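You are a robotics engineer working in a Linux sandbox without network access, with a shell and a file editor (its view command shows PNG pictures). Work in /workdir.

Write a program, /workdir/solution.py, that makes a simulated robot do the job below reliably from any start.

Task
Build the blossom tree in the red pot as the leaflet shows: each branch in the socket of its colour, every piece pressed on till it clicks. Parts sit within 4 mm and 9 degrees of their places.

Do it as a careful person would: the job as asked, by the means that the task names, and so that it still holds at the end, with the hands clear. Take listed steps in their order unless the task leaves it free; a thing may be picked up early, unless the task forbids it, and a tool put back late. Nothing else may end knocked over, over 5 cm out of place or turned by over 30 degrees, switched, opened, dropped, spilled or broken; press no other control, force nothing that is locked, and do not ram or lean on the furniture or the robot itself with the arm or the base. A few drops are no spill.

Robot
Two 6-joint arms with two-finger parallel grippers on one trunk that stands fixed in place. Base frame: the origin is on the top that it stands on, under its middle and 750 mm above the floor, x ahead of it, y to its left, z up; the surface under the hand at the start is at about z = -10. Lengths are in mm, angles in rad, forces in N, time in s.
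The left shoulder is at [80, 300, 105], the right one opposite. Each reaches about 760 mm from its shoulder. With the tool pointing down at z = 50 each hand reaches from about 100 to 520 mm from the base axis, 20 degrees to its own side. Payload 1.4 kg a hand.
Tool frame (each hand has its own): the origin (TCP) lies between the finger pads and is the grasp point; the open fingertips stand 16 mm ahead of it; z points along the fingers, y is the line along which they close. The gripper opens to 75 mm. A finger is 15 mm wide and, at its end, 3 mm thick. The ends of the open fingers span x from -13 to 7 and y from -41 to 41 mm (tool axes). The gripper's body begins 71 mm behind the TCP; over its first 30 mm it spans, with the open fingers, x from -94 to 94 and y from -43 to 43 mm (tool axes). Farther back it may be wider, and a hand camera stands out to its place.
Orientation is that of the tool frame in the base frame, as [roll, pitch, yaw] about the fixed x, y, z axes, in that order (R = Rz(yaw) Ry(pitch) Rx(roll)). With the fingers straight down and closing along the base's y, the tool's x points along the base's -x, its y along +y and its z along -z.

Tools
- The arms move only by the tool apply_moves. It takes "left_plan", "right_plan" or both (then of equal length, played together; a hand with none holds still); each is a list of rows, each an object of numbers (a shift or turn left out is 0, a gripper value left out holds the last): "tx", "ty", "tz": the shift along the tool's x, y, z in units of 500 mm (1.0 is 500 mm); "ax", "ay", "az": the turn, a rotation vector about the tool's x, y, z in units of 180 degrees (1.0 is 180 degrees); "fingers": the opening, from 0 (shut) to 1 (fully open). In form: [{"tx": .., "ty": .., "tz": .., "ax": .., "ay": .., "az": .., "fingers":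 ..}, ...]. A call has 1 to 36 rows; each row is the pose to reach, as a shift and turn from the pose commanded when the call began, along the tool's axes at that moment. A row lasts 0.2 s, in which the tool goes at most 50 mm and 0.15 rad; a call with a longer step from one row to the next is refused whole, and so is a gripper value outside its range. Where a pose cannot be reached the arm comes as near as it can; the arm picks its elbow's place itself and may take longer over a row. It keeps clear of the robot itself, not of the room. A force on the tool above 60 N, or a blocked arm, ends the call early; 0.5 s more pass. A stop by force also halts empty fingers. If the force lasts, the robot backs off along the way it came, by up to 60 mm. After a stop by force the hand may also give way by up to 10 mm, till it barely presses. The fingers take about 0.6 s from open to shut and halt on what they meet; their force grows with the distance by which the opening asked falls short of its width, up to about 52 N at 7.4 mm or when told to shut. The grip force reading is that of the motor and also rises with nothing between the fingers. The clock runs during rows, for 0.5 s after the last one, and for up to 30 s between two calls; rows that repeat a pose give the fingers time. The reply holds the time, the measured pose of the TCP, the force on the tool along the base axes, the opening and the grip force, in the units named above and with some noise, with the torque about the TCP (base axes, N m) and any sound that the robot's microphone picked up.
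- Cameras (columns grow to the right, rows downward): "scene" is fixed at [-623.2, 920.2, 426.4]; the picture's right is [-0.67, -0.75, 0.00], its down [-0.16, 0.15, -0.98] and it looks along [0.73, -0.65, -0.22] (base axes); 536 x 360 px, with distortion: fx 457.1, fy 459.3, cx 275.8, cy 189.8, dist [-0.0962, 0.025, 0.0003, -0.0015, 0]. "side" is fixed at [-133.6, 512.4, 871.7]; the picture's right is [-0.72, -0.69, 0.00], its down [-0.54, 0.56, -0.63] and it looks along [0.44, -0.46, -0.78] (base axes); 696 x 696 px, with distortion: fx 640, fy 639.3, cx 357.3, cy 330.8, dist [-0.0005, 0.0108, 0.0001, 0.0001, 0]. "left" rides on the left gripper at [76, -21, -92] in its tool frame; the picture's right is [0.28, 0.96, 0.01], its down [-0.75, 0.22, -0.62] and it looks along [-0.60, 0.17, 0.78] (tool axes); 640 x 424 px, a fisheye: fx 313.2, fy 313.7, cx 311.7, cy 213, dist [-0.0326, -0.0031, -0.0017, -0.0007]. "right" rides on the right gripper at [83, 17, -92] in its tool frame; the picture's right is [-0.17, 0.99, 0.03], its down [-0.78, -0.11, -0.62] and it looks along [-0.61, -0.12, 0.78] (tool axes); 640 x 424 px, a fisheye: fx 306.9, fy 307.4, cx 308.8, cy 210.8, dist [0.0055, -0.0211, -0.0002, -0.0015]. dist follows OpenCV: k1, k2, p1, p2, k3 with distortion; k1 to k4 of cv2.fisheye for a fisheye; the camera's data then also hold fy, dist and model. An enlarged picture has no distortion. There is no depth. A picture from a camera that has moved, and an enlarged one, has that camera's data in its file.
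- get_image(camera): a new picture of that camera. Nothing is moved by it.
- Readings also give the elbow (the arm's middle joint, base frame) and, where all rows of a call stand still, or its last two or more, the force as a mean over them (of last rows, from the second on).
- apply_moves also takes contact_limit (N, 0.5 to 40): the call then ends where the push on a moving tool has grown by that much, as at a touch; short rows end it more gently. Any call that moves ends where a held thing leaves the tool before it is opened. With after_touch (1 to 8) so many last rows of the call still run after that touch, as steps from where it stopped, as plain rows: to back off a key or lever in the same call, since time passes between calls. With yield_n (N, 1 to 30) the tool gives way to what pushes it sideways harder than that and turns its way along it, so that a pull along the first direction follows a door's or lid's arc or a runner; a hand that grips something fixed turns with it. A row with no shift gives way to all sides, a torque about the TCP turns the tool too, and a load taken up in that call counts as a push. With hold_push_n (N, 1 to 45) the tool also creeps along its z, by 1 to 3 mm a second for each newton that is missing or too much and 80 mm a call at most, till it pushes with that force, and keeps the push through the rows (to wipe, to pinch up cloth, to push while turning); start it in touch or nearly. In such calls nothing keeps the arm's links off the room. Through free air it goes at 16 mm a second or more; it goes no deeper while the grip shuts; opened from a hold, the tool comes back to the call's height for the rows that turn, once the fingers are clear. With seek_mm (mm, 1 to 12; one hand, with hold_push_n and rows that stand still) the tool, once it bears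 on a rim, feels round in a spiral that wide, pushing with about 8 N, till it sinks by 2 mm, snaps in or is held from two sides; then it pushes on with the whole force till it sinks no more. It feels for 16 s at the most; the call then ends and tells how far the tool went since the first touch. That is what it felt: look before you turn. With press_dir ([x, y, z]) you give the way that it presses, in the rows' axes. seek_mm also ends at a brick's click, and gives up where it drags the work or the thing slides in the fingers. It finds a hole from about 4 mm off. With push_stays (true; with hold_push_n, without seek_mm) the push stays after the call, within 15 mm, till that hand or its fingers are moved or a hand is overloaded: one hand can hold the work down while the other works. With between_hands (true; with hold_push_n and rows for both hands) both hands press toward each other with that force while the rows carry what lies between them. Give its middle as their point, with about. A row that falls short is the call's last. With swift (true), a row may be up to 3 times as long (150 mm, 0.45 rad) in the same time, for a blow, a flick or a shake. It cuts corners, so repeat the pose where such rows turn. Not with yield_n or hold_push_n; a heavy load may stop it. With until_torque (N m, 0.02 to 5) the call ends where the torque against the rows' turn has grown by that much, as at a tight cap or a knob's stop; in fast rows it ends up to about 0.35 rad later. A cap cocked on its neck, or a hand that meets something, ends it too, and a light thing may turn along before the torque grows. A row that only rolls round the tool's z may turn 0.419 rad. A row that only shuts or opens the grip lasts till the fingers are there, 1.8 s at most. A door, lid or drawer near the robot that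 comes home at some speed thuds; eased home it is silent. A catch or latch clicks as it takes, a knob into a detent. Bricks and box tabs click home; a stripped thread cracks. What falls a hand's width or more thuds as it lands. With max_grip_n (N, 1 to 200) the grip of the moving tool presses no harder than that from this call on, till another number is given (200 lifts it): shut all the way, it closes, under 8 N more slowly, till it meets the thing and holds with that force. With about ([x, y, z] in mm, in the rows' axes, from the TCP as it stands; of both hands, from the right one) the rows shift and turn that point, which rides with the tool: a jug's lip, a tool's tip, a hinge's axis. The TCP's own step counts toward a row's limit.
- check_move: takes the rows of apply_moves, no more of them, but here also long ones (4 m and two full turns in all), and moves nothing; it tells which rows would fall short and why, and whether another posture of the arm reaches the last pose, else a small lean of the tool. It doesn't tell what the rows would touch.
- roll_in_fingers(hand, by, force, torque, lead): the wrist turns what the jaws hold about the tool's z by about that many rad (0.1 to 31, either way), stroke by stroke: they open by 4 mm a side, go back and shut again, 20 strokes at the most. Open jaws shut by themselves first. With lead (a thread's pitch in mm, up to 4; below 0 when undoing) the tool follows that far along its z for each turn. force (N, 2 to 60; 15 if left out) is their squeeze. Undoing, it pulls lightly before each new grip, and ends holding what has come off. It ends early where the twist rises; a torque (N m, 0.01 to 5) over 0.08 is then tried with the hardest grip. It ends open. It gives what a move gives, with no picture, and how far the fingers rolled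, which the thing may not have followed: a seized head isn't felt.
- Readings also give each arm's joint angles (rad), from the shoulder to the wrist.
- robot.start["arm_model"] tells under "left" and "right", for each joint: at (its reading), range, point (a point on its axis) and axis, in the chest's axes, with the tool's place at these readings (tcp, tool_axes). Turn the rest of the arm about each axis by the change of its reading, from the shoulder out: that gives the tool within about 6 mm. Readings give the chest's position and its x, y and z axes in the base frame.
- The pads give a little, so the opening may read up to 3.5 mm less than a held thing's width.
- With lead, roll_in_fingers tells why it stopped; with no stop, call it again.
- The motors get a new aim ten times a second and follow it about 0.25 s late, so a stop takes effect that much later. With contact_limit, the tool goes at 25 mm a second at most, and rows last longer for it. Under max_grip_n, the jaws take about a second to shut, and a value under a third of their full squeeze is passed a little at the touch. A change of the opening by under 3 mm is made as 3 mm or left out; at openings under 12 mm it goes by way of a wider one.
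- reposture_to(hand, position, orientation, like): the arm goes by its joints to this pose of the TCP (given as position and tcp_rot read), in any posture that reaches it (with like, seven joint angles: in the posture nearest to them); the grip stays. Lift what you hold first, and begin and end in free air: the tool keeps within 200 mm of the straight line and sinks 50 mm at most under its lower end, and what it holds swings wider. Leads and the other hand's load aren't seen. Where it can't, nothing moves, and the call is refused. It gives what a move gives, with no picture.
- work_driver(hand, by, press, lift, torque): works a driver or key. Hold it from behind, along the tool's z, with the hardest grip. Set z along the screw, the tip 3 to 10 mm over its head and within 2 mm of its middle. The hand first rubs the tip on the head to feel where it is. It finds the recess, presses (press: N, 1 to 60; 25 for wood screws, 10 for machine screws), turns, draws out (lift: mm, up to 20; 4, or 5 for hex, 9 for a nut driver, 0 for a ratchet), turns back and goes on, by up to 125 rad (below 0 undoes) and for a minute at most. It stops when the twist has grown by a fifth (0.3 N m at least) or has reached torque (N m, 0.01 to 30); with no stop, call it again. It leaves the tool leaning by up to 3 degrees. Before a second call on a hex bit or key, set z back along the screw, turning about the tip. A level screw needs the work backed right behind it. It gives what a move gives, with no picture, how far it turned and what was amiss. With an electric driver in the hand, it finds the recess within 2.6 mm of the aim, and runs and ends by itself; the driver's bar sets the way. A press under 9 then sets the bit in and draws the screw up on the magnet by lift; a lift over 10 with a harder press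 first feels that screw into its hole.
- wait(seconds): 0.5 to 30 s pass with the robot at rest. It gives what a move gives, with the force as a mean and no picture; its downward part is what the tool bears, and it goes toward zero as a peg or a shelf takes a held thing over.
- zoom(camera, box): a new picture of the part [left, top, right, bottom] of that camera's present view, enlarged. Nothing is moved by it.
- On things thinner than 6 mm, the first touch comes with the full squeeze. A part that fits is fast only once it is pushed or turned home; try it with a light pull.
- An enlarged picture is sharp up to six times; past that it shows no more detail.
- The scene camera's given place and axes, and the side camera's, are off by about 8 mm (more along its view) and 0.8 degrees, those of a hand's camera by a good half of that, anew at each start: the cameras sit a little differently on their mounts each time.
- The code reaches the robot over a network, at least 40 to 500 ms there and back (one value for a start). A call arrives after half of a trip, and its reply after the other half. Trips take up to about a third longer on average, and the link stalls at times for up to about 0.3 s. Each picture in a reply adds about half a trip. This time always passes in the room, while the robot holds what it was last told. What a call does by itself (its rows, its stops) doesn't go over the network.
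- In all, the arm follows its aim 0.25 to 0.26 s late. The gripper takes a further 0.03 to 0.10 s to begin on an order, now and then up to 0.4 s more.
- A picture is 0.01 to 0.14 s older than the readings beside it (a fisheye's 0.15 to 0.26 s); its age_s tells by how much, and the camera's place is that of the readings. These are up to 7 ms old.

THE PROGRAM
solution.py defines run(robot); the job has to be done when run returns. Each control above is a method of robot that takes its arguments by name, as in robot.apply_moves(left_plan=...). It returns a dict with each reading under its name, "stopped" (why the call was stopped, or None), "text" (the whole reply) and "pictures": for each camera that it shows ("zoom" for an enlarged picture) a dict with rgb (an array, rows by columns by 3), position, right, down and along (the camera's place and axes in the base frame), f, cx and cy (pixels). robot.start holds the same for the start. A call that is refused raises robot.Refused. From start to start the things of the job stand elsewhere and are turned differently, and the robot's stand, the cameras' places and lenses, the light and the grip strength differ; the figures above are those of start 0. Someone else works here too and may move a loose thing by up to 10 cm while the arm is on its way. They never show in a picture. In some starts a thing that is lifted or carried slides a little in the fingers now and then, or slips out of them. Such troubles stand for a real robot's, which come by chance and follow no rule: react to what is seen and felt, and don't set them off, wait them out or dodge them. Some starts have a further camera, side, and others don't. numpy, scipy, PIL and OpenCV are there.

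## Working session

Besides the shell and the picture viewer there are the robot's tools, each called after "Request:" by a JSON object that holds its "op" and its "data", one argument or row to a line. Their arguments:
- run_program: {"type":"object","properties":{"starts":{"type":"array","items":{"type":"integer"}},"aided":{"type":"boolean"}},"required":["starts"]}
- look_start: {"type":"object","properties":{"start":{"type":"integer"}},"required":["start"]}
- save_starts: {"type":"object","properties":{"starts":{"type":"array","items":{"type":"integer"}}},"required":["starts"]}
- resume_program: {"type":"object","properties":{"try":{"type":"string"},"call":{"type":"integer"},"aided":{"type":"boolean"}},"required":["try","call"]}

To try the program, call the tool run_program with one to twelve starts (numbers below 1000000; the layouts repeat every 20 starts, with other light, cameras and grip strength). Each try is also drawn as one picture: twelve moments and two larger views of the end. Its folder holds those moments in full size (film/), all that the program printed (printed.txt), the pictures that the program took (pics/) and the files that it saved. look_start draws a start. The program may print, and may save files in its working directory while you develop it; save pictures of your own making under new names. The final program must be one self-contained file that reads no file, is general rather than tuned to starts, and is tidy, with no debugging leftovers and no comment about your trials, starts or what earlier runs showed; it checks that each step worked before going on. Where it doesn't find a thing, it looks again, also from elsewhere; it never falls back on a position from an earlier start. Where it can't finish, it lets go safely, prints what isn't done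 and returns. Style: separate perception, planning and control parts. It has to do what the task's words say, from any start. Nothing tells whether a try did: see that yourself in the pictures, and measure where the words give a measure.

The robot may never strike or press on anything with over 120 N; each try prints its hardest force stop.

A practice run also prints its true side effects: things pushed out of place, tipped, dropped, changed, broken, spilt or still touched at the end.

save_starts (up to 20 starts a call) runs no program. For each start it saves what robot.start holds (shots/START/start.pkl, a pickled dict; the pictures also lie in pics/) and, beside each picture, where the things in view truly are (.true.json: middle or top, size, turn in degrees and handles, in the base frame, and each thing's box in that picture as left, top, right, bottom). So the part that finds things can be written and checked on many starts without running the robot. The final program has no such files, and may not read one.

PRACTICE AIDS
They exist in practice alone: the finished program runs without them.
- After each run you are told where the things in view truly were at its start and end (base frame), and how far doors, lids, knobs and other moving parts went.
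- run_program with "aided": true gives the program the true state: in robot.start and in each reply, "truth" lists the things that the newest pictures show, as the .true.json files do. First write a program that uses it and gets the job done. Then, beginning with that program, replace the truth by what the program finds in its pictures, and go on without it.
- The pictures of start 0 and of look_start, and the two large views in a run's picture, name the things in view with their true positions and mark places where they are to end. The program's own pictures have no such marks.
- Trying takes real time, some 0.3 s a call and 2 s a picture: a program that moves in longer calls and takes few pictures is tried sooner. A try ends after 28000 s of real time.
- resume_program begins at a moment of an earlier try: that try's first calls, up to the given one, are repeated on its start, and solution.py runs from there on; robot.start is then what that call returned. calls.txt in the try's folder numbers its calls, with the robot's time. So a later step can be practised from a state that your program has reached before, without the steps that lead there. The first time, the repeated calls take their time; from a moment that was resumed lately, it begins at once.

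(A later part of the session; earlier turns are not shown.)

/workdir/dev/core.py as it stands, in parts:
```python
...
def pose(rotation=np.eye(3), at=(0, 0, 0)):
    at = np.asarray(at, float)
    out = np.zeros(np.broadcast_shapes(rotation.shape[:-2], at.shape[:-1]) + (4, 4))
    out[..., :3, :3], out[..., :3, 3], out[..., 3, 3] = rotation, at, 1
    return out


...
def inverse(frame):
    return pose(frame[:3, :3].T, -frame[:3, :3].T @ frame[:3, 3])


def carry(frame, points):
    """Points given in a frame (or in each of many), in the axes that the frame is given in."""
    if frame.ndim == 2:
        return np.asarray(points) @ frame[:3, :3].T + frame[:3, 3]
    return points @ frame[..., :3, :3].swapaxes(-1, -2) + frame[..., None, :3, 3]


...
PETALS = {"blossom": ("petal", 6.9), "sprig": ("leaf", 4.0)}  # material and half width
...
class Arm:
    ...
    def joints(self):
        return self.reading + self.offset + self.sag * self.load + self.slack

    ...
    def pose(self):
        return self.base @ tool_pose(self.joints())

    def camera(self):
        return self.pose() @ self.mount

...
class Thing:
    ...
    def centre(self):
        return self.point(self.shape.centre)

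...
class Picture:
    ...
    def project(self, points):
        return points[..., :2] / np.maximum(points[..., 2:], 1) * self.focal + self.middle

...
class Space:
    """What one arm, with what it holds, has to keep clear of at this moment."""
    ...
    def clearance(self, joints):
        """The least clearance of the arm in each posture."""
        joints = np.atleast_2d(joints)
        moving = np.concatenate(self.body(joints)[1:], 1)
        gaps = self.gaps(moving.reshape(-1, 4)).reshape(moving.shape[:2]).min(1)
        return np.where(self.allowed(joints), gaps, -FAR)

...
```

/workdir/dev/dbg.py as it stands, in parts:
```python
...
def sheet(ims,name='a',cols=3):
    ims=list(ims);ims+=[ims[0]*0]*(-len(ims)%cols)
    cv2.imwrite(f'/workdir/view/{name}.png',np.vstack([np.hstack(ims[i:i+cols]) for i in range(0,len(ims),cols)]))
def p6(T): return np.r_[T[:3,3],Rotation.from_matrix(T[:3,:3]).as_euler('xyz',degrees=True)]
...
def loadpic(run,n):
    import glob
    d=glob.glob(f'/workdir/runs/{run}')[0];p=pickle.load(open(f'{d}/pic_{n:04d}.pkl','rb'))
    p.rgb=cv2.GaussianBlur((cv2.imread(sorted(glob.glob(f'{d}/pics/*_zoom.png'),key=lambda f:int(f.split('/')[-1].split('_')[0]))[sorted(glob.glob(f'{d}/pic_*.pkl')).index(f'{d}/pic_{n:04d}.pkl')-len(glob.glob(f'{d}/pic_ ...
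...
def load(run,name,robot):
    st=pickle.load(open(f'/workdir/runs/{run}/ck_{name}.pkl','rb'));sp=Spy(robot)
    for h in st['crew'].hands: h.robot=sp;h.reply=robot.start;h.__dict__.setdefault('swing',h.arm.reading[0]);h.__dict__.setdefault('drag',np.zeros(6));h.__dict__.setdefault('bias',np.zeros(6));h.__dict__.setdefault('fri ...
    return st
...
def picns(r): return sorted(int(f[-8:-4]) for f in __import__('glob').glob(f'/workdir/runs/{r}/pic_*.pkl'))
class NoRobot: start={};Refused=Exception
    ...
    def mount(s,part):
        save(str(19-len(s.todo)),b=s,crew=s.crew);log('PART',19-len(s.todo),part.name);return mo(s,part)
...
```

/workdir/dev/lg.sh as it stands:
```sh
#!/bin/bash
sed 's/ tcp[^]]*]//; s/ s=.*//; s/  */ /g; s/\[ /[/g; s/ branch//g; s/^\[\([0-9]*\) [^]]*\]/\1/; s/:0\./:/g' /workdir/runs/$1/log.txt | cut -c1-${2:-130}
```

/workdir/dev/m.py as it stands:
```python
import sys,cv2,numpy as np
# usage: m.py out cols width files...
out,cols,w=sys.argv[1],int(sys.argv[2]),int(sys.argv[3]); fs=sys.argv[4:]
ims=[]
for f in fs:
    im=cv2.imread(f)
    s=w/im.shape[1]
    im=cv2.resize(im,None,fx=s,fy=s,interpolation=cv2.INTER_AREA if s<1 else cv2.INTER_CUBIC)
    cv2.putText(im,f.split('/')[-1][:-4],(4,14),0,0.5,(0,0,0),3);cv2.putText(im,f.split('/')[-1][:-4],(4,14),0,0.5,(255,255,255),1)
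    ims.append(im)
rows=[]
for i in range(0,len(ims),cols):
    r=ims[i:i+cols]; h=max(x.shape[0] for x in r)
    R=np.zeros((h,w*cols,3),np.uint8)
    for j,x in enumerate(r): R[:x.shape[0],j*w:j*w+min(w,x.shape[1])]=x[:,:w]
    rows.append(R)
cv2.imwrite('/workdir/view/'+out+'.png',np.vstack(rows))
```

Request:
{"op": "run_program", "data": {
  "starts": [0,1,2,3],
  "aided": true
}}

```text
start 0: the program ran to its end; ended at 936 s after 415 calls; force stops 0; side effects: none; picture: runs/037_start0/film.png
truly, at the start (base frame, mm): tree trunk middle [414.0, 143.0, 73.0], turned -88.0 degrees; red banded branch middle [276.0, 419.0, 30.0], turned -60.0 degrees; blue banded branch middle [373.0, 289.0, 30.0], turned 67.0 degrees; white banded branch middle [369.0, 429.0, 30.0], turned -136.0 degrees; green banded branch middle [280.0, 294.0, 30.0], turned 140.0 degrees; yellow blossom middle [305.0, -120.0, 11.0], turned -82.0 degrees; yellow blossom middle [405.0, -253.0, 11.0], turned -94.0 degrees; yellow blossom middle [298.0, -240.0, 11.0], turned -99.0 degrees; yellow blossom middle [371.0, -357.0, 11.0], turned -71.0 degrees; green leaf sprig middle [280.0, -304.0, 11.0], turned -97.0 degrees; yellow blossom middle [414.0, -118.0, 11.0], turned -102.0 degrees; yellow blossom middle [305.0, -185.0, 11.0], turned -88.0 degrees; green leaf sprig middle [330.0, -307.0, 11.0], turned -79.0 degrees; yellow blossom middle [342.0, -247.0, 11.0], turned -94.0 degrees; yellow blossom middle [426.0, -294.0, 11.0], turned -78.0 degrees; green leaf sprig middle [352.0, -183.0, 11.0], turned -91.0 degrees
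truly, at the end (base frame, mm): tree trunk middle [287.0, 131.0, 94.0], turned -80.0 degrees; red banded branch middle [257.0, 54.0, 92.0], turned -81.0 degrees; blue banded branch middle [237.0, 193.0, 102.0], turned -80.0 degrees; white banded branch middle [344.0, 92.0, 118.0], turned -81.0 degrees; green banded branch middle [324.0, 186.0, 128.0], turned -80.0 degrees; yellow blossom middle [305.0, -120.0, 11.0], turned -82.0 degrees; yellow blossom middle [382.0, -239.0, 10.0], turned -102.0 degrees; yellow blossom middle [282.0, 45.0, 129.0], turned 2.0 degrees; yellow blossom middle [241.0, 4.0, 123.0], turned -1.0 degrees; green leaf sprig middle [231.0, 61.0, 117.0], turned 32.0 degrees; yellow blossom middle [414.0, -118.0, 11.0], turned -102.0 degrees; yellow blossom middle [305.0, -185.0, 11.0], turned -88.0 degrees; green leaf sprig middle [330.0, -307.0, 11.0], turned -79.0 degrees; yellow blossom middle [342.0, -247.0, 11.0], turned -94.0 degrees; yellow blossom middle [426.0, -294.0, 11.0], turned -78.0 degrees; green leaf sprig middle [352.0, -183.0, 11.0], turned -91.0 degrees
sprig on the blue branch (right): there is no room to press
sprig on the blue branch (right): no recovery
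sprig on the blue branch (right): no recovery
sprig on the blue branch (right): no recovery
sprig on the blue branch (right): no recovery
sprig on the blue branch (right): no recovery
Stopped: the sprig on the blue branch (right) could not be fitted.
Not done: sprig on the blue branch (right), blossom on the blue branch (left), blossom on the blue branch (tip), sprig on the white branch (right), blossom on the white branch (left), blossom on the white branch (tip), sprig on the green branch (right), blossom on the green branch (left), blossom on the green branch (tip), blossom on the trunk (right), blossom on the trunk (left)

start 1: the program ran to its end; ended at 954 s after 435 calls; force stops 0; side effects: none; picture: runs/037_start1/film.png
truly, at the start (base frame, mm): tree trunk middle [419.0, 71.0, 82.0], turned -96.0 degrees; red banded branch middle [317.0, 362.0, 39.0], turned -68.0 degrees; blue banded branch middle [397.0, 221.0, 39.0], turned 59.0 degrees; white banded branch middle [411.0, 360.0, 39.0], turned -144.0 degrees; green banded branch middle [304.0, 238.0, 39.0], turned 132.0 degrees; yellow blossom middle [358.0, -258.0, 20.0], turned -97.0 degrees; yellow blossom middle [234.0, -361.0, 20.0], turned -104.0 degrees; yellow blossom middle [234.0, -314.0, 20.0], turned -82.0 degrees; yellow blossom middle [302.0, -423.0, 20.0], turned -78.0 degrees; green leaf sprig middle [345.0, -387.0, 20.0], turned -104.0 degrees; yellow blossom middle [300.0, -309.0, 20.0], turned -108.0 degrees; yellow blossom middle [250.0, -420.0, 20.0], turned -96.0 degrees; green leaf sprig middle [262.0, -236.0, 20.0], turned -106.0 degrees; yellow blossom middle [383.0, -212.0, 20.0], turned -82.0 degrees; yellow blossom middle [357.0, -321.0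, 20.0], turned -111.0 degrees; green leaf sprig middle [309.0, -259.0, 20.0], turned -101.0 degrees
truly, at the end (base frame, mm): tree trunk middle [288.0, 54.0, 103.0], turned -99.0 degrees; red banded branch middle [235.0, -10.0, 102.0], turned -100.0 degrees; blue banded branch middle [262.0, 128.0, 111.0], turned -99.0 degrees; white banded branch middle [330.0, -3.0, 127.0], turned -100.0 degrees; green banded branch middle [342.0, 93.0, 137.0], turned -99.0 degrees; yellow blossom middle [358.0, -258.0, 20.0], turned -97.0 degrees; yellow blossom middle [256.0, -27.0, 138.0], turned 14.0 degrees; yellow blossom middle [234.0, -314.0, 20.0], turned -82.0 degrees; yellow blossom middle [302.0, -423.0, 20.0], turned -78.0 degrees; green leaf sprig middle [345.0, -387.0, 20.0], turned -104.0 degrees; yellow blossom middle [300.0, -309.0, 20.0], turned -108.0 degrees; yellow blossom middle [203.0, -52.0, 132.0], turned -17.0 degrees; green leaf sprig middle [212.0, 5.0, 126.0], turned -91.0 degrees; yellow blossom middle [383.0, -212.0, 20.0], turned -82.0 degrees; yellow blossom middle [357.0, -321.0, 20.0], turned -111.0 degrees; green leaf sprig middle [288.0, 138.0, 136.0], turned -110.0 degrees
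sprig on the blue branch (right): the blue branch is not where it should be
sprig on the blue branch (right): no recovery
sprig on the blue branch (right): no recovery
sprig on the blue branch (right): no recovery
sprig on the blue branch (right): no recovery
sprig on the blue branch (right): no recovery
Stopped: the sprig on the blue branch (right) could not be fitted.
Not done: sprig on the blue branch (right), blossom on the blue branch (left), blossom on the blue branch (tip), sprig on the white branch (right), blossom on the white branch (left), blossom on the white branch (tip), sprig on the green branch (right), blossom on the green branch (left), blossom on the green branch (tip), blossom on the trunk (right), blossom on the trunk (left)

start 2: the program crashed; ended at 42 s after 29 calls; force stops 0; side effects: none; picture: runs/037_start2/film.png
truly, at the start (base frame, mm): tree trunk middle [390.0, 158.0, 73.0], turned -84.0 degrees; red banded branch middle [236.0, 427.0, 33.0], turned -56.0 degrees; blue banded branch middle [335.0, 304.0, 33.0], turned 71.0 degrees; white banded branch middle [322.0, 442.0, 33.0], turned -132.0 degrees; green banded branch middle [248.0, 302.0, 33.0], turned 144.0 degrees; yellow blossom middle [360.0, -236.0, 15.0], turned -92.0 degrees; yellow blossom middle [293.0, -287.0, 15.0], turned -82.0 degrees; yellow blossom middle [352.0, -168.0, 15.0], turned -71.0 degrees; yellow blossom middle [414.0, -216.0, 15.0], turned -100.0 degrees; green leaf sprig middle [378.0, -325.0, 15.0], turned -85.0 degrees; yellow blossom middle [302.0, -179.0, 15.0], turned -83.0 degrees; yellow blossom middle [304.0, -232.0, 15.0], turned -77.0 degrees; green leaf sprig middle [288.0, -129.0, 15.0], turned -77.0 degrees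; yellow blossom middle [413.0, -169.0, 15.0], turned -91.0 degrees; yellow blossom middle [414.0, -296.0, 15.0], turned -73.0 degrees; green leaf sprig middle [300.0, -352.0, 15.0], turned -74.0 degrees
truly, at the end (base frame, mm): tree trunk middle [390.0, 158.0, 73.0], turned -84.0 degrees; red banded branch middle [236.0, 427.0, 33.0], turned -56.0 degrees; blue banded branch middle [335.0, 304.0, 33.0], turned 71.0 degrees; white banded branch middle [322.0, 442.0, 33.0], turned -132.0 degrees; green banded branch middle [248.0, 302.0, 33.0], turned 144.0 degrees; yellow blossom middle [360.0, -236.0, 15.0], turned -92.0 degrees; yellow blossom middle [293.0, -287.0, 15.0], turned -82.0 degrees; yellow blossom middle [352.0, -168.0, 15.0], turned -71.0 degrees; yellow blossom middle [414.0, -216.0, 15.0], turned -100.0 degrees; green leaf sprig middle [378.0, -325.0, 15.0], turned -85.0 degrees; yellow blossom middle [302.0, -179.0, 15.0], turned -83.0 degrees; yellow blossom middle [304.0, -232.0, 15.0], turned -77.0 degrees; green leaf sprig middle [288.0, -129.0, 15.0], turned -77.0 degrees; yellow blossom middle [413.0, -169.0, 15.0], turned -91.0 degrees; yellow blossom middle [414.0, -296.0, 15.0], turned -73.0 degrees; green leaf sprig middle [300.0, -352.0, 15.0], turned -74.0 degrees
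Stopped: the arm fell short.
Not done: the whole tree
Traceback (most recent call last):
  File "solution.py", line 4, in run
    hook();trace();core.run(Spy(robot));log('end');Log.flush()
                   ~~~~~~~~^^^^^^^^^^^^
  File "/workdir/dev/core.py", line 2102, in run
    builder.leave()
    ~~~~~~~~~~~~~^^
  File "/workdir/dev/core.py", line 2091, in leave
    self.crew.park(hand)
    ~~~~~~~~~~~~~~^^^^^^
  File "/workdir/dev/core.py", line 1499, in park
    raise Trouble(f"the {hand.side} hand has no free way back")
core.Trouble: the left hand has no free way back

start 3: the program ran to its end; ended at 232 s after 102 calls; force stops 0; side effects: none; picture: runs/037_start3/film.png
truly, at the start (base frame, mm): tree trunk middle [403.0, 156.0, 78.0], turned -85.0 degrees; red banded branch middle [253.0, 427.0, 37.0], turned -57.0 degrees; blue banded branch middle [352.0, 302.0, 37.0], turned 70.0 degrees; white banded branch middle [341.0, 441.0, 37.0], turned -133.0 degrees; green banded branch middle [263.0, 302.0, 37.0], turned 143.0 degrees; yellow blossom middle [299.0, -133.0, 19.0], turned -85.0 degrees; yellow blossom middle [424.0, -170.0, 19.0], turned -76.0 degrees; yellow blossom middle [363.0, -187.0, 19.0], turned -93.0 degrees; yellow blossom middle [373.0, -352.0, 19.0], turned -76.0 degrees; green leaf sprig middle [344.0, -122.0, 19.0], turned -95.0 degrees; yellow blossom middle [313.0, -177.0, 19.0], turned -94.0 degrees; yellow blossom middle [362.0, -242.0, 19.0], turned -96.0 degrees; green leaf sprig middle [303.0, -338.0, 19.0], turned -92.0 degrees; yellow blossom middle [393.0, -134.0, 19.0], turned -74.0 degrees; yellow blossom middle [416.0, -303.0, 19.0], turned -101.0 degrees; green leaf sprig middle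 [313.0, -233.0, 19.0], turned -81.0 degrees
truly, at the end (base frame, mm): tree trunk middle [290.0, 134.0, 98.0], turned -92.0 degrees; red banded branch middle [253.0, 427.0, 37.0], turned -57.0 degrees; blue banded branch middle [352.0, 302.0, 37.0], turned 70.0 degrees; white banded branch middle [341.0, 441.0, 37.0], turned -133.0 degrees; green banded branch middle [263.0, 302.0, 37.0], turned 143.0 degrees; yellow blossom middle [299.0, -133.0, 19.0], turned -85.0 degrees; yellow blossom middle [424.0, -170.0, 19.0], turned -76.0 degrees; yellow blossom middle [363.0, -187.0, 19.0], turned -93.0 degrees; yellow blossom middle [373.0, -352.0, 19.0], turned -76.0 degrees; green leaf sprig middle [344.0, -122.0, 19.0], turned -95.0 degrees; yellow blossom middle [313.0, -177.0, 19.0], turned -94.0 degrees; yellow blossom middle [362.0, -242.0, 19.0], turned -96.0 degrees; green leaf sprig middle [303.0, -338.0, 19.0], turned -92.0 degrees; yellow blossom middle [393.0, -134.0, 19.0], turned -74.0 degrees; yellow blossom middle [416.0, -303.0, 19.0], turned -101.0 degrees; green leaf sprig middle [313.0, -233.0, 19.0], turned -81.0 degrees
trunk: the trunk does not sit right
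trunk: no recovery
trunk: no recovery
trunk: no recovery
trunk: no recovery
trunk: no recovery
Stopped: the trunk could not be fitted.
Not done: trunk, blue branch, red branch, green branch, white branch, sprig on the red branch (right), blossom on the red branch (left), blossom on the red branch (tip), sprig on the blue branch (right), blossom on the blue branch (left), blossom on the blue branch (tip), sprig on the white branch (right), blossom on the white branch (left), blossom on the white branch (tip), sprig on the green branch (right), blossom on the green branch (left), blossom on the green branch (tip), blossom on the trunk (right), blossom on the trunk (left)
```

```bash
cd /workdir/dev; ./lg.sh 037_start0 150 | sed -n '/PART 3/,$p' | grep -v "^[0-9]* line" | head -150
```

```text
175 PART 3 green
178 see 178 left green:85 
180 see 180 left green:84 
182 grip l F[0 0 1] op9.8 g52 
184 see 184 left green:88 
184 pick DONE clicked=False local[49.3 0. -4.2 -178.8 -30.6 176.7]
184 turn_seat left 0.22
186 bring DONE off[-0.3 2.7 23.3 0.2 0.4 0.1] clicked=False local[49.3 0. -4.2 -178.8 -30.6 176.7]
187 see 187 left green:80 pot:1.00 trunk:73 blue:81 
188 see 188 right green:74 pot:98 trunk:77 red:66 blue:90 
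188 watch off[-0.1 3.2 22.9 0.4 -0.3 0. ]
190 see 190 left green:79 pot:97 trunk:76 blue:81 
191 see 191 right green:75 pot:1.00 trunk:76 red:79 blue:89 
191 watch off[-1.1 -0.2 19.2 0. 0. -0.1]
194 feel_down l F[1 -1 0] op9.8 g52 off[-0. -0.7 9.4 0. 0.1 0. ]
195 insert DONE off[0. -0.2 2.3 0. 0.1 0.1] clicked=False local[49. 0.3 -3.4 -178.9 -29.8 177. ]
196 grip l F[1 0 1] op16.8 g0 off[0. -0.2 2.3 0. 0.1 0.1]
198 see 198 left green:90 pot:99 trunk:72 blue:83 
199 see 199 right green:75 pot:1.00 trunk:78 red:72 blue:88 
199 watch off[0.2 -0.4 1.9 -0.4 3.2 1.6]
199 release DONE off[0.2 -0.4 1.9 -0.4 3.2 1.6] clicked=False local[23.5 19.8 74.7 -0.4 3.2 41.6]
200 best_press left
204 see 204 left green:79 pot:1.00 trunk:81 red:79 blue:78 
204 watch off[0.2 -0.4 1.9 -0.4 3.3 1.6]
207 push [-1. -0. 12.] 0.0 off[0.2 -0.4 1.9 -0.4 3.3 1.6]
208 push [0. -0. 18.] 0.0 off[0.2 -0.4 1.9 -0.4 3.3 1.6]
209 push [-0. 0. 24.] 0.0 off[0.2 -0.4 1.9 -0.4 3.3 1.6]
210 REPLY {'heard': 'snap'}
210 push [-1. 1. 28.] 0.0 off[0.2 -0.4 1.9 -0.4 3.3 1.6]
211 push [3. -1. 4.] 0.0 off[0.2 -0.4 1.9 -0.4 3.3 1.6]
214 see 214 left green:87 pot:1.00 trunk:80 red:63 blue:73 
214 watch off[-1.1 0.2 1.3 -0.1 0.2 2.1]
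214 push_home DONE off[-1.1 0.2 1.3 -0.1 0.2 2.1] clicked=True local[22.1 19.4 74.1 -0.1 0.2 42.1]
214 CHECKPOINT 4 214
214 PART 4 white
216 see 216 left white:94 
218 see 218 left white:93 
220 grip l F[2 1 2] op7.5 g52 
222 see 222 left white:88 
222 pick DONE clicked=False local[64.8 7.2 0.9 178.6 -20. -174.9]
222 turn_seat left 0.33
224 bring DONE off[-1. 1.1 24.7 -0.1 0.1 -0. ] clicked=False local[64.8 7.2 0.9 178.6 -20. -174.9]
225 see 225 left white:88 pot:98 trunk:78 red:73 green:71 
226 see 226 right white:76 pot:84 trunk:85 red:84 blue:89 green:78 
226 watch off[-1.4 1.3 24.6 -0.1 0.1 0.2]
228 see 228 left white:88 pot:1.00 trunk:80 red:70 green:72 
229 see 229 right white:74 pot:80 trunk:85 red:81 blue:92 green:75 
229 watch off[-0.3 0.3 18.6 -0.1 -0.1 0.2]
230 feel_down l F[2 -2 2] op7.5 g52 off[0.6 1. 8. 0.1 -0. -0. ]
231 insert DONE off[0.3 0.6 2. 0.1 -0.2 -0.1] clicked=False local[64.8 7.2 0.8 178.6 -20.1 -174.9]
232 grip l F[1 -2 0] op17.6 g0 off[0.3 0.6 2. 0.1 -0.2 -0.1]
234 see 234 left white:94 pot:98 trunk:80 red:79 green:78 
235 see 235 right white:80 pot:88 trunk:86 red:84 blue:92 green:81 
235 watch off[-0.4 0.1 1.6 -0.3 -0.1 -0.3]
235 release DONE off[-0.4 0.1 1.6 -0.3 -0.1 -0.3] clicked=False local[21.8 -20.6 64.7 -0.3 -0.1 -43.8]
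236 best_press left
240 see 240 left white:91 pot:99 trunk:76 red:83 blue:61 green:88 
240 watch off[-0.4 0.1 1.6 -0.3 -0.1 -0.3]
243 push [-1. 1. 12.] 0.0 off[-0.4 0.1 1.6 -0.3 -0.1 -0.3]
244 push [-1. 0. 20.] 0.0 off[-0.4 0.1 1.6 -0.3 -0.1 -0.3]
245 push [-1. 1. 26.] 0.0 off[-0.4 0.1 1.6 -0.3 -0.1 -0.3]
246 push [-0. 1. 30.] 0.0 off[-0.4 0.1 1.6 -0.3 -0.1 -0.3]
247 REPLY {'heard': 'snap'}
247 push [2. -1. 39.] 0.0 off[-0.4 0.1 1.6 -0.3 -0.1 -0.3]
248 push [-2. 2. 0.] 0.0 off[-0.4 0.1 1.6 -0.3 -0.1 -0.3]
251 see 251 left white:94 pot:99 trunk:80 red:80 blue:61 green:80 
251 watch off[-0.6 0.2 0.9 -0.4 0.4 -0.2]
251 push_home DONE off[-0.6 0.2 0.9 -0.4 0.4 -0.2] clicked=True local[21.7 -20.4 63.9 -0.4 0.4 -43.7]
251 CHECKPOINT 5 251
251 PART 5 sprig on the red (right)
251 best_flower right 0.74 [289. -298. 11.]
254 locate 254 right loc sprig:91
257 see 257 right sprig:94 
259 grip r F[0 1 0] op25.4 g7 
261 see 261 right sprig:89 
261 pick DONE clicked=False local[6.7 -0. 21.8 -155.9 6.4 75.5]
261 turn_seat right 0.83
263 bring DONE off[-2.1 0.3 17.9 -0. 0.1 -0.3] clicked=False local[6.7 -0. 21.8 -155.9 6.4 75.5]
264 see 264 right sprig:86 pot:78 trunk:76 red:79 blue:79 white:72 green:64 
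265 see 265 left sprig:90 pot:94 red:83 
265 watch off[-2.6 -0.8 17.4 -0.3 -0.2 0.9]
267 see 267 right sprig:83 pot:79 trunk:83 red:79 blue:84 white:72 
268 see 268 left sprig:89 pot:97 red:82 
268 watch off[-0.9 -1.1 13. -0.3 -0. 0.3]
270 feel_down r F[0 -1 0] op28.2 g12 off[0.6 0.4 2.8 -0.2 0.1 -0. ]
272 push [-0. 0. 3.] 28.2 off[0.3 -0. 0.3 0. -0. -0. ]
273 push [-2. -4. 2.] 28.2 off[0.4 0.2 -0. 0.1 -0.1 0. ]
274 push [-1. -0. 4.] 28.2 off[0.4 0.3 -0.6 0.1 -0.1 0. ]
275 push [1. -0. 8.] 28.2 off[0.5 0.5 -0.8 0.2 -0.1 0.1]
276 push [1. 0. 9.] 28.2 off[0.5 0.8 -0.9 0.3 -0.1 0. ]
277 push [-1. -2. 9.] 28.2 off[0.6 1. -1.7 0.4 -0.1 0. ]
278 push [-1. -2. -0.] 28.2 off[0.3 -0.4 1.1 -0.1 -0. 0. ]
278 insert DONE off[0.3 -0.4 1.1 -0.1 -0. 0. ] clicked=False local[6.1 -0. 22.5 -156.4 7.2 74.4]
279 grip r F[0 0 0] op44.2 g0 off[0.3 -0.4 1.1 -0.1 -0. 0. ]
281 see 281 right sprig:92 pot:76 trunk:71 red:73 blue:79 white:66 
282 see 282 left sprig:90 pot:97 red:75 
282 watch off[0.3 -0.2 1.2 -0.1 0.6 -1.2]
282 release DONE off[0.3 -0.2 1.2 -0.1 0.6 -1.2] clicked=False local[50.2 -28. 34. -0.1 0.6 -76.2]
283 best_press left
287 see 287 left sprig:92 pot:67 red:71 
287 watch off[0.3 -0.2 1.2 -0.1 0.6 -1.2]
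293 push [-0. 0. 11.] 0.0 off[0.3 -0.2 1.2 -0.1 0.6 -1.2]
294 push [0. 0. 11.] 0.0 off[0.3 -0.2 1.2 -0.1 0.6 -1.2]
295 push [-1. 1. 11.] 0.0 off[0.3 -0.2 1.2 -0.1 0.6 -1.2]
296 REPLY {'heard': 'snap'}
296 push [-0. -1. 14.] 0.0 off[0.3 -0.2 1.2 -0.1 0.6 -1.2]
297 push [-2. 2. 4.] 0.0 off[0.3 -0.2 1.2 -0.1 0.6 -1.2]
300 see 300 left sprig:98 pot:68 red:76 
300 watch off[0.9 -0.5 1.4 -0.1 0.7 -0.8]
300 push_home DONE off[0.9 -0.5 1.4 -0.1 0.7 -0.8] clicked=True local[50.1 -28.6 34.2 -0.1 0.7 -75.8]
300 CHECKPOINT 6 300
300 PART 6 blossom on the red (left)
300 best_flower right 0.75 [305. -230. 11.]
303 locate 303 right loc blossom:94
306 see 306 right blossom:91 
308 grip r F[-1 -2 0] op23.5 g6 
310 see 310 right blossom:87 
310 pick DONE clicked=False local[8.3 -0.1 22.8 -155.7 -6.1 103.7]
310 turn_seat right 0.79
312 bring DONE off[-3.6 -0.6 20.9 -0.5 0.3 -0.6] clicked=False local[8.3 -0.1 22.8 -155.7 -6.1 103.7]
313 see 313 right blossom:90 pot:82 trunk:66 red:72 blue:73 white:83 green:78 sprig:88 
314 see 314 left blossom:91 trunk:88 red:82 white:89 sprig:89 
314 watch off[-3.4 -1. 20.8 -0.8 0.4 -1.2]
316 see 316 right blossom:90 pot:82 trunk:61 red:72 blue:72 white:88 green:67 sprig:95 
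317 see 317 left blossom:91 trunk:1.00 red:74 white:94 sprig:90 
317 watch off[0.1 -1.2 12.7 -0.1 -0. 0.3]
321 feel_down r F[0 0 2] op28.1 g14 off[0.1 -0.3 2.6 -0.3 -0.1 -0. ]
323 REPLY {'heard': 'snap'}
323 push [-2. -3. 2.] 28.2 off[0. 0.5 -0.9 0.1 0. 0. ]
324 push [4. 4. 4.] 28.2 off[0.5 0.1 -0. 0. 0. 0.3]
324 insert DONE off[0.5 0.1 -0. 0. 0. 0.3] clicked=True local[8.1 -0.1 23.2 -155.9 -6.3 104. ]
325 grip r F[0 1 1] op44.2 g0 off[0.5 0.1 -0. 0. 0. 0.3]
327 see 327 right blossom:92 pot:86 trunk:76 red:65 blue:50 white:83 green:75 sprig:1.00 
328 see 328 left blossom:91 pot:1.00 trunk:1.00 red:66 white:93 sprig:91 
328 watch off[0.1 -0.2 0.1 -0.7 0.2 -0. ]
328 release DONE off[0.1 -0.2 0.1 -0.7 0.2 -0. ] clicked=True local[49.1 26.5 44.9 -0.7 0.2 -105. ]
328 CHECKPOINT 7 328
328 PART 7 blossom on the red (tip)
328 best_flower right 0.75 [383. -344. 10.]
331 locate 331 right loc blossom:96
333 see 333 right blossom:98 
335 grip r F[3 -1 2] op25.1 g6 
337 see 337 right blossom:86 
337 pick DONE clicked=False local[7.4 -0.2 23.3 -179.9 -25. 179.6]
337 turn_seat right 0.81
339 bring DONE off[-0.5 -2.1 18.9 -0. -0.2 -0.2] clicked=False local[7.4 -0.2 23.3 -179.9 -25. 179.6]
340 see 340 right blossom:88 pot:70 trunk:79 red:61 blue:78 white:84 green:85 sprig:89 blossom:96 
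341 see 341 left blossom:89 red:81 sprig:94 blossom:1.00 
341 watch off[-0.9 -2. 18.1 -0.2 -0.2 -0.4]
343 see 343 right blossom:91 pot:71 trunk:65 red:65 blue:80 white:74 green:84 sprig:81 blossom:94 
```

View /workdir/runs/037_start0/film.png

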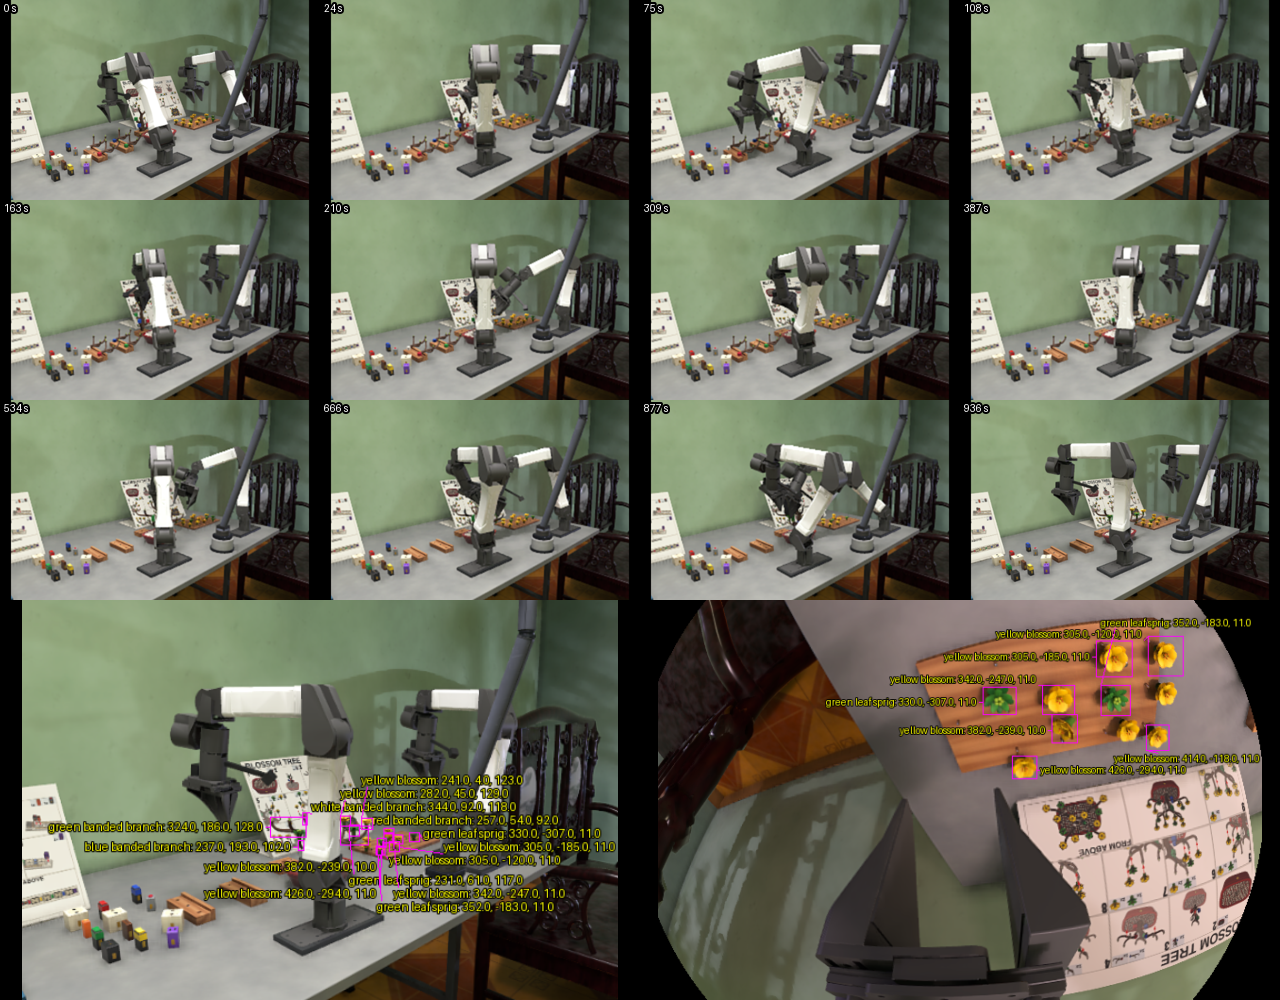

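```bash
cd /workdir/dev; ./lg.sh 037_start0 130 | sed -n '/^343 see/,$p' | grep -v " see \| watch " | head -70; tail -1 ../runs/037_start0/log.txt; ls ../runs/037_start0/ov_* | sed 's/.*ov_//; s/.jpg//' | tr '\n' ' '
```

```text
345 line e[0.6 1.5 1.2] r F[0 0 1] op28.2 g12 off[1.7 -0.2 13. -0. -0.2 0.1]
346 line e[0.1 0.3 0.3] r F[-1 -2 -2] op28.2 g12 off[0.4 -0.1 12.1 -0.1 -0.3 -0. ]
347 feel_down r F[0 -1 0] op28.2 g12 off[0.7 0.1 3.6 -0.1 -0.3 0. ]
348 line e[0. -0. 0.6] r F[0 -1 1] op28.2 g12 off[-0. -0. 1.1 -0.1 -0. -0.1]
349 REPLY {'heard': 'snap'}
349 push [0. 1. 2.] 28.2 off[0. -0.6 -0.9 -0.2 0.1 -0.2]
350 push [-1. -2. -1.] 28.2 off[0.7 -0.1 -0.1 -0.2 0.2 -0.1]
350 insert DONE off[0.7 -0.1 -0.1 -0.2 0.2 -0.1] clicked=True local[7.4 -0.2 23.5 179.8 -24.8 179.8]
351 grip r F[1 -1 1] op44.2 g0 off[0.7 -0.1 -0.1 -0.2 0.2 -0.1]
352 line e[0.1 0.5 0.4] r F[1 2 0] op44.2 g0 off[0.7 -0.1 -0.1 -0.2 0.2 -0.1]
354 release DONE off[0.3 -0.3 -0.1 -0.4 -0.9 0.3] clicked=True local[100.9 0.3 38.6 -0.4 -0.9 -179.7]
354 CHECKPOINT 8 354
354 PART 8 sprig on the blue (right)
354 best_flower right 0.66 [327. -344. 10.]
357 locate 357 right loc sprig:97
358 line e[-0.6 -0.4 -1.1] r F[0 1 2] op44.2 g0 
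360 line e[-0.2 0.6 -0.3] r F[-2 0 2] op44.2 g0 
361 grip r F[-2 0 0] op25.4 g6 
362 line e[-1.1 -0.6 -0.5] r F[0 0 -1] op25.4 g6 
363 pick DONE clicked=False local[9.8 0.1 20.5 -146.4 -9.5 105.1]
363 turn_seat right 0.74
365 bring DONE off[-3.9 -1.3 23.1 -0.9 0. -0.9] clicked=False local[9.8 0.1 20.5 -146.4 -9.5 105.1]
368 line e[-0.1 -0.3 -1.5] r F[-1 -4 -2] op25.4 g6 off[-0.1 0.3 11.3 0.1 0.3 0.1]
371 feel_down r F[-3 -8 -3] op28.1 g14 off[0.8 -0.1 1. 0.3 0. 0.2]
372 line e[-0.6 0.7 0.9] r F[1 3 3] op28.1 g13 off[0.8 -0.4 1.4 0.1 0. 0.2]
373 push [-1. -2. 1.] 28.1 off[1.5 0.5 0.2 0.1 -0.2 0. ]
374 push [-2. -4. 2.] 28.1 off[1.3 0.8 -0. 0.2 -0.2 -0. ]
375 push [-1. -3. 3.] 28.1 off[1.6 0.8 -0.6 0.4 -0.3 0. ]
376 push [-4. -8. 1.] 28.1 off[1. 0.6 -1.3 0.4 -0.2 0.1]
377 push [-2. -3. 6.] 28.1 off[1. 1. -1.8 0.5 -0.3 -0.1]
378 push [-1. -1. 10.] 28.1 off[1. 1.6 -2.7 0.7 -0.2 -0. ]
379 push [-0. -2. -1.] 28.1 off[1.3 -0.6 1.3 -0. -0.3 0. ]
379 insert DONE off[1.3 -0.6 1.3 -0. -0.3 0. ] clicked=False local[12.7 -0.1 23.3 -147.1 -9.6 104.7]
380 grip r F[1 2 2] op44.1 g0 off[1.3 -0.6 1.3 -0. -0.3 0. ]
381 line e[-0.7 0.5 -4. ] r F[0 0 0] op44.1 g0 off[1.3 -0.6 1.3 -0. -0.3 0. ]
383 release DONE off[-0. -0.3 1.2 -0.4 0. 0.1] clicked=False local[47.9 -27.9 34. -0.4 0. 30.1]
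413 TROUBLE in best_press there is no room to press
413 TROUBLE in push_home there is no room to press
413 TROUBLE in advance there is no room to press
413 TROUBLE in recover no recovery
413 TROUBLE in recover no recovery
413 TROUBLE in recover no recovery
413 TROUBLE in recover no recovery
413 TROUBLE in recover no recovery
415 end
[415 936s 863] end
0004 0006 0008 0010 0012 0014 0016 0018 0020 0022 0024 0026 0028 0031 0033 0035 0037 0039 0041 0043 0045 0047 0050 0052 0054 0056 0058 0060 0063 0065 0067 0069 0071 0074 0076 0080 0083 0084 0086 0087 0096 0097 0101 0103 0107 0111 0112 0114 0115 0121 0122 0127 0137 0140 0142 0146 0149 0150 0152 0153 0158 0159 0164 0175 0178 0180 0184 0187 0188 0190 0191 0198 0199 0204 0214 0216 0218 0222 0225 0226 0228 0229 0234 0235 0240 0251 0254 0257 0261 0264 0265 0267 0268 0281 0282 0287 0300 0303 0306 0310 0313 0314 0316 0317 0327 0328 0331 0333 0337 0340 0341 0343 0344 0353 0354 0357 0359 0363 0366 0367 0369 0370 0382 0383 
```

```bash
cd /workdir/dev; rm -f ../view/a.png; R=../runs/037_start0; python3 m.py a 3 500 $R/ov_0067.jpg $R/ov_0254.jpg $R/ov_0303.jpg $R/ov_0331.jpg $R/ov_0357.jpg $R/ov_0363.jpg; grep -n "row 3\|row 2" $R/calls.txt | head -3; sed -n '384,390p' $R/calls.txt | cut -c1-300
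```

```text
384 918.7 s check_move
385 919.0 s check_move
386 919.2 s check_move
387 919.5 s check_move
388 919.9 s check_move
389 920.1 s check_move
390 920.4 s check_move
```

View /workdir/view/a.png

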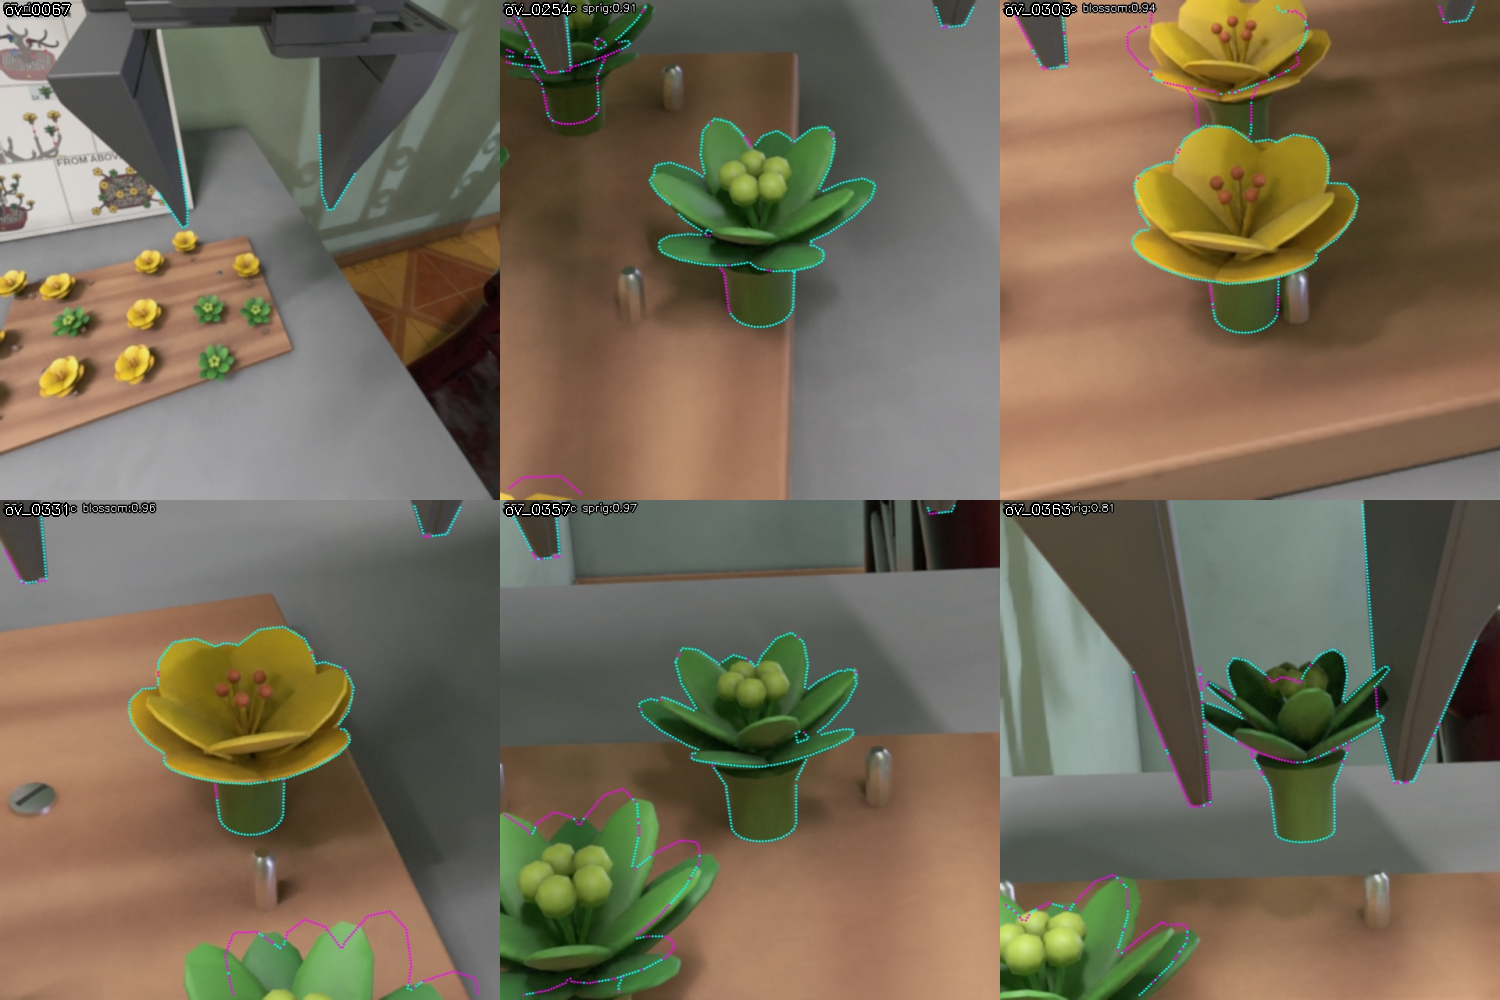

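```bash
cd /workdir/dev; cat > q.py <<'E'
from dbg import *
for n in (331,333,357,359,363):
    p=pickle.load(open(f'/workdir/runs/037_start0/pic_{n:04d}.pkl','rb'));B=p.arm.belief
    print(n,'cam',p.arm.camera()[:3,3],'tool',p6(p.arm.pose()),'mount',p.arm.mount[:3,3],Space(B,p.arm).clearance(p.arm.joints()))
print([t.centre().round() for t in B.things if t.name in PETALS and t.holder is None],B.table)
E
python3 q.py; ls ../runs/037_start0/film/; rm -f ../view/a.png;  python3 m.py a 2 800 ../runs/037_start0/film/*{09,10}*
```

```text
331 cam [ 246.28 -327.18  112.34] tool [ 371.16 -342.36   61.73 -179.78   24.73 -179.31] mount [ 92.08  16.32 -98.18] [25.79]
333 cam [ 249.39 -333.89   91.51] tool [ 374.8  -344.32   41.03  179.85   24.83 -177.42] mount [ 92.08  16.32 -98.18] [9.33]
357 cam [ 302.57 -195.33   89.41] tool [ 322.35 -326.52   61.42 -179.61   34.8   105.94] mount [ 92.07  16.33 -98.19] [26.77]
359 cam [ 301.63 -200.61   66.62] tool [ 321.94 -331.78   39.02  179.96   35.01  105.85] mount [ 92.05  16.34 -98.18] [8.15]
363 cam [ 297.92 -206.96   63.35] tool [ 318.   -338.49   37.36 -178.36   35.53  106.95] mount [ 92.05  16.34 -98.18] [19.83]
[array([417., -98.,  10.]), array([ 353., -106.,   10.]), array([ 437., -282.,   10.]), array([ 307., -108.,   10.]), array([ 341., -298.,   10.]), array([ 357., -166.,   10.]), array([ 401., -144.,   10.]), array([ 311., -174.,   10.]), array([ 415., -240.,   10.]), array([ 351., -232.,   10.])] -11.191141187131755
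00_0s.png
01_24s.png
02_75s.png
03_108s.png
04_163s.png
05_210s.png
06_309s.png
07_387s.png
08_534s.png
09_666s.png
10_877s.png
11_936s.png
```

```bash
cd /workdir/dev; cat > q.py <<'E'
from dbg import *
import glob
T=np.array([415,-240,10.]);ims=[]
for n in picns('037_start0'):
    p=pickle.load(open(f'/workdir/runs/037_start0/pic_{n:04d}.pkl','rb'))
    s=carry(inverse(p.arm.camera()),T);u=p.project(s)
    if s[2]>0 and (u>0).all() and (u<640).all() and n>62:
        p=loadpic('037_start0',n);k=60*p.focal[0]/s[2]
        im=cv2.warpAffine(p.rgb[...,::-1],np.array([[150/k,0,150-150/k*u[0]],[0,150/k,150-150/k*u[1]]]),(300,300))[::-1,::-1].clip(0,255).astype(np.uint8).copy();cv2.putText(im,str(n),(5,20),0,.6,(255,255,255),2);ims.append(im)
print(len(ims));sheet(ims[:15],cols=5)
E
rm -f ../view/a.png; python3 q.py
```

```text
31
```

View /workdir/view/a.png

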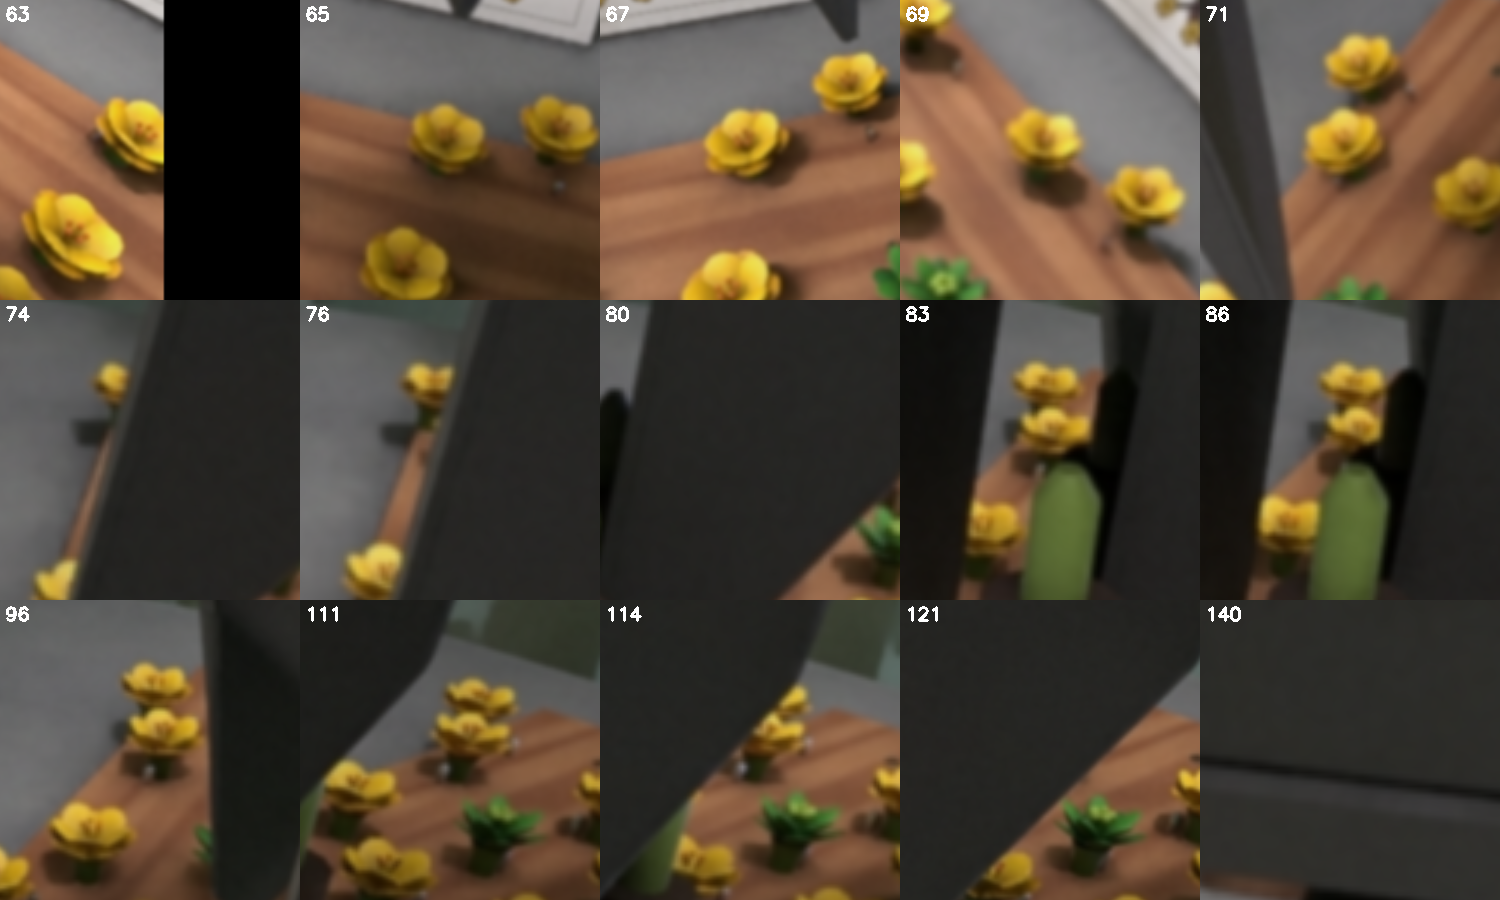

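```bash
cd /workdir/dev; sed -i 's/ims\[:15\],cols=5/[cv2.resize(i,(200,200)) for i in ims[15:]],cols=8/' q.py; rm -f ../view/a.png; python3 q.py
```

```text
31
```

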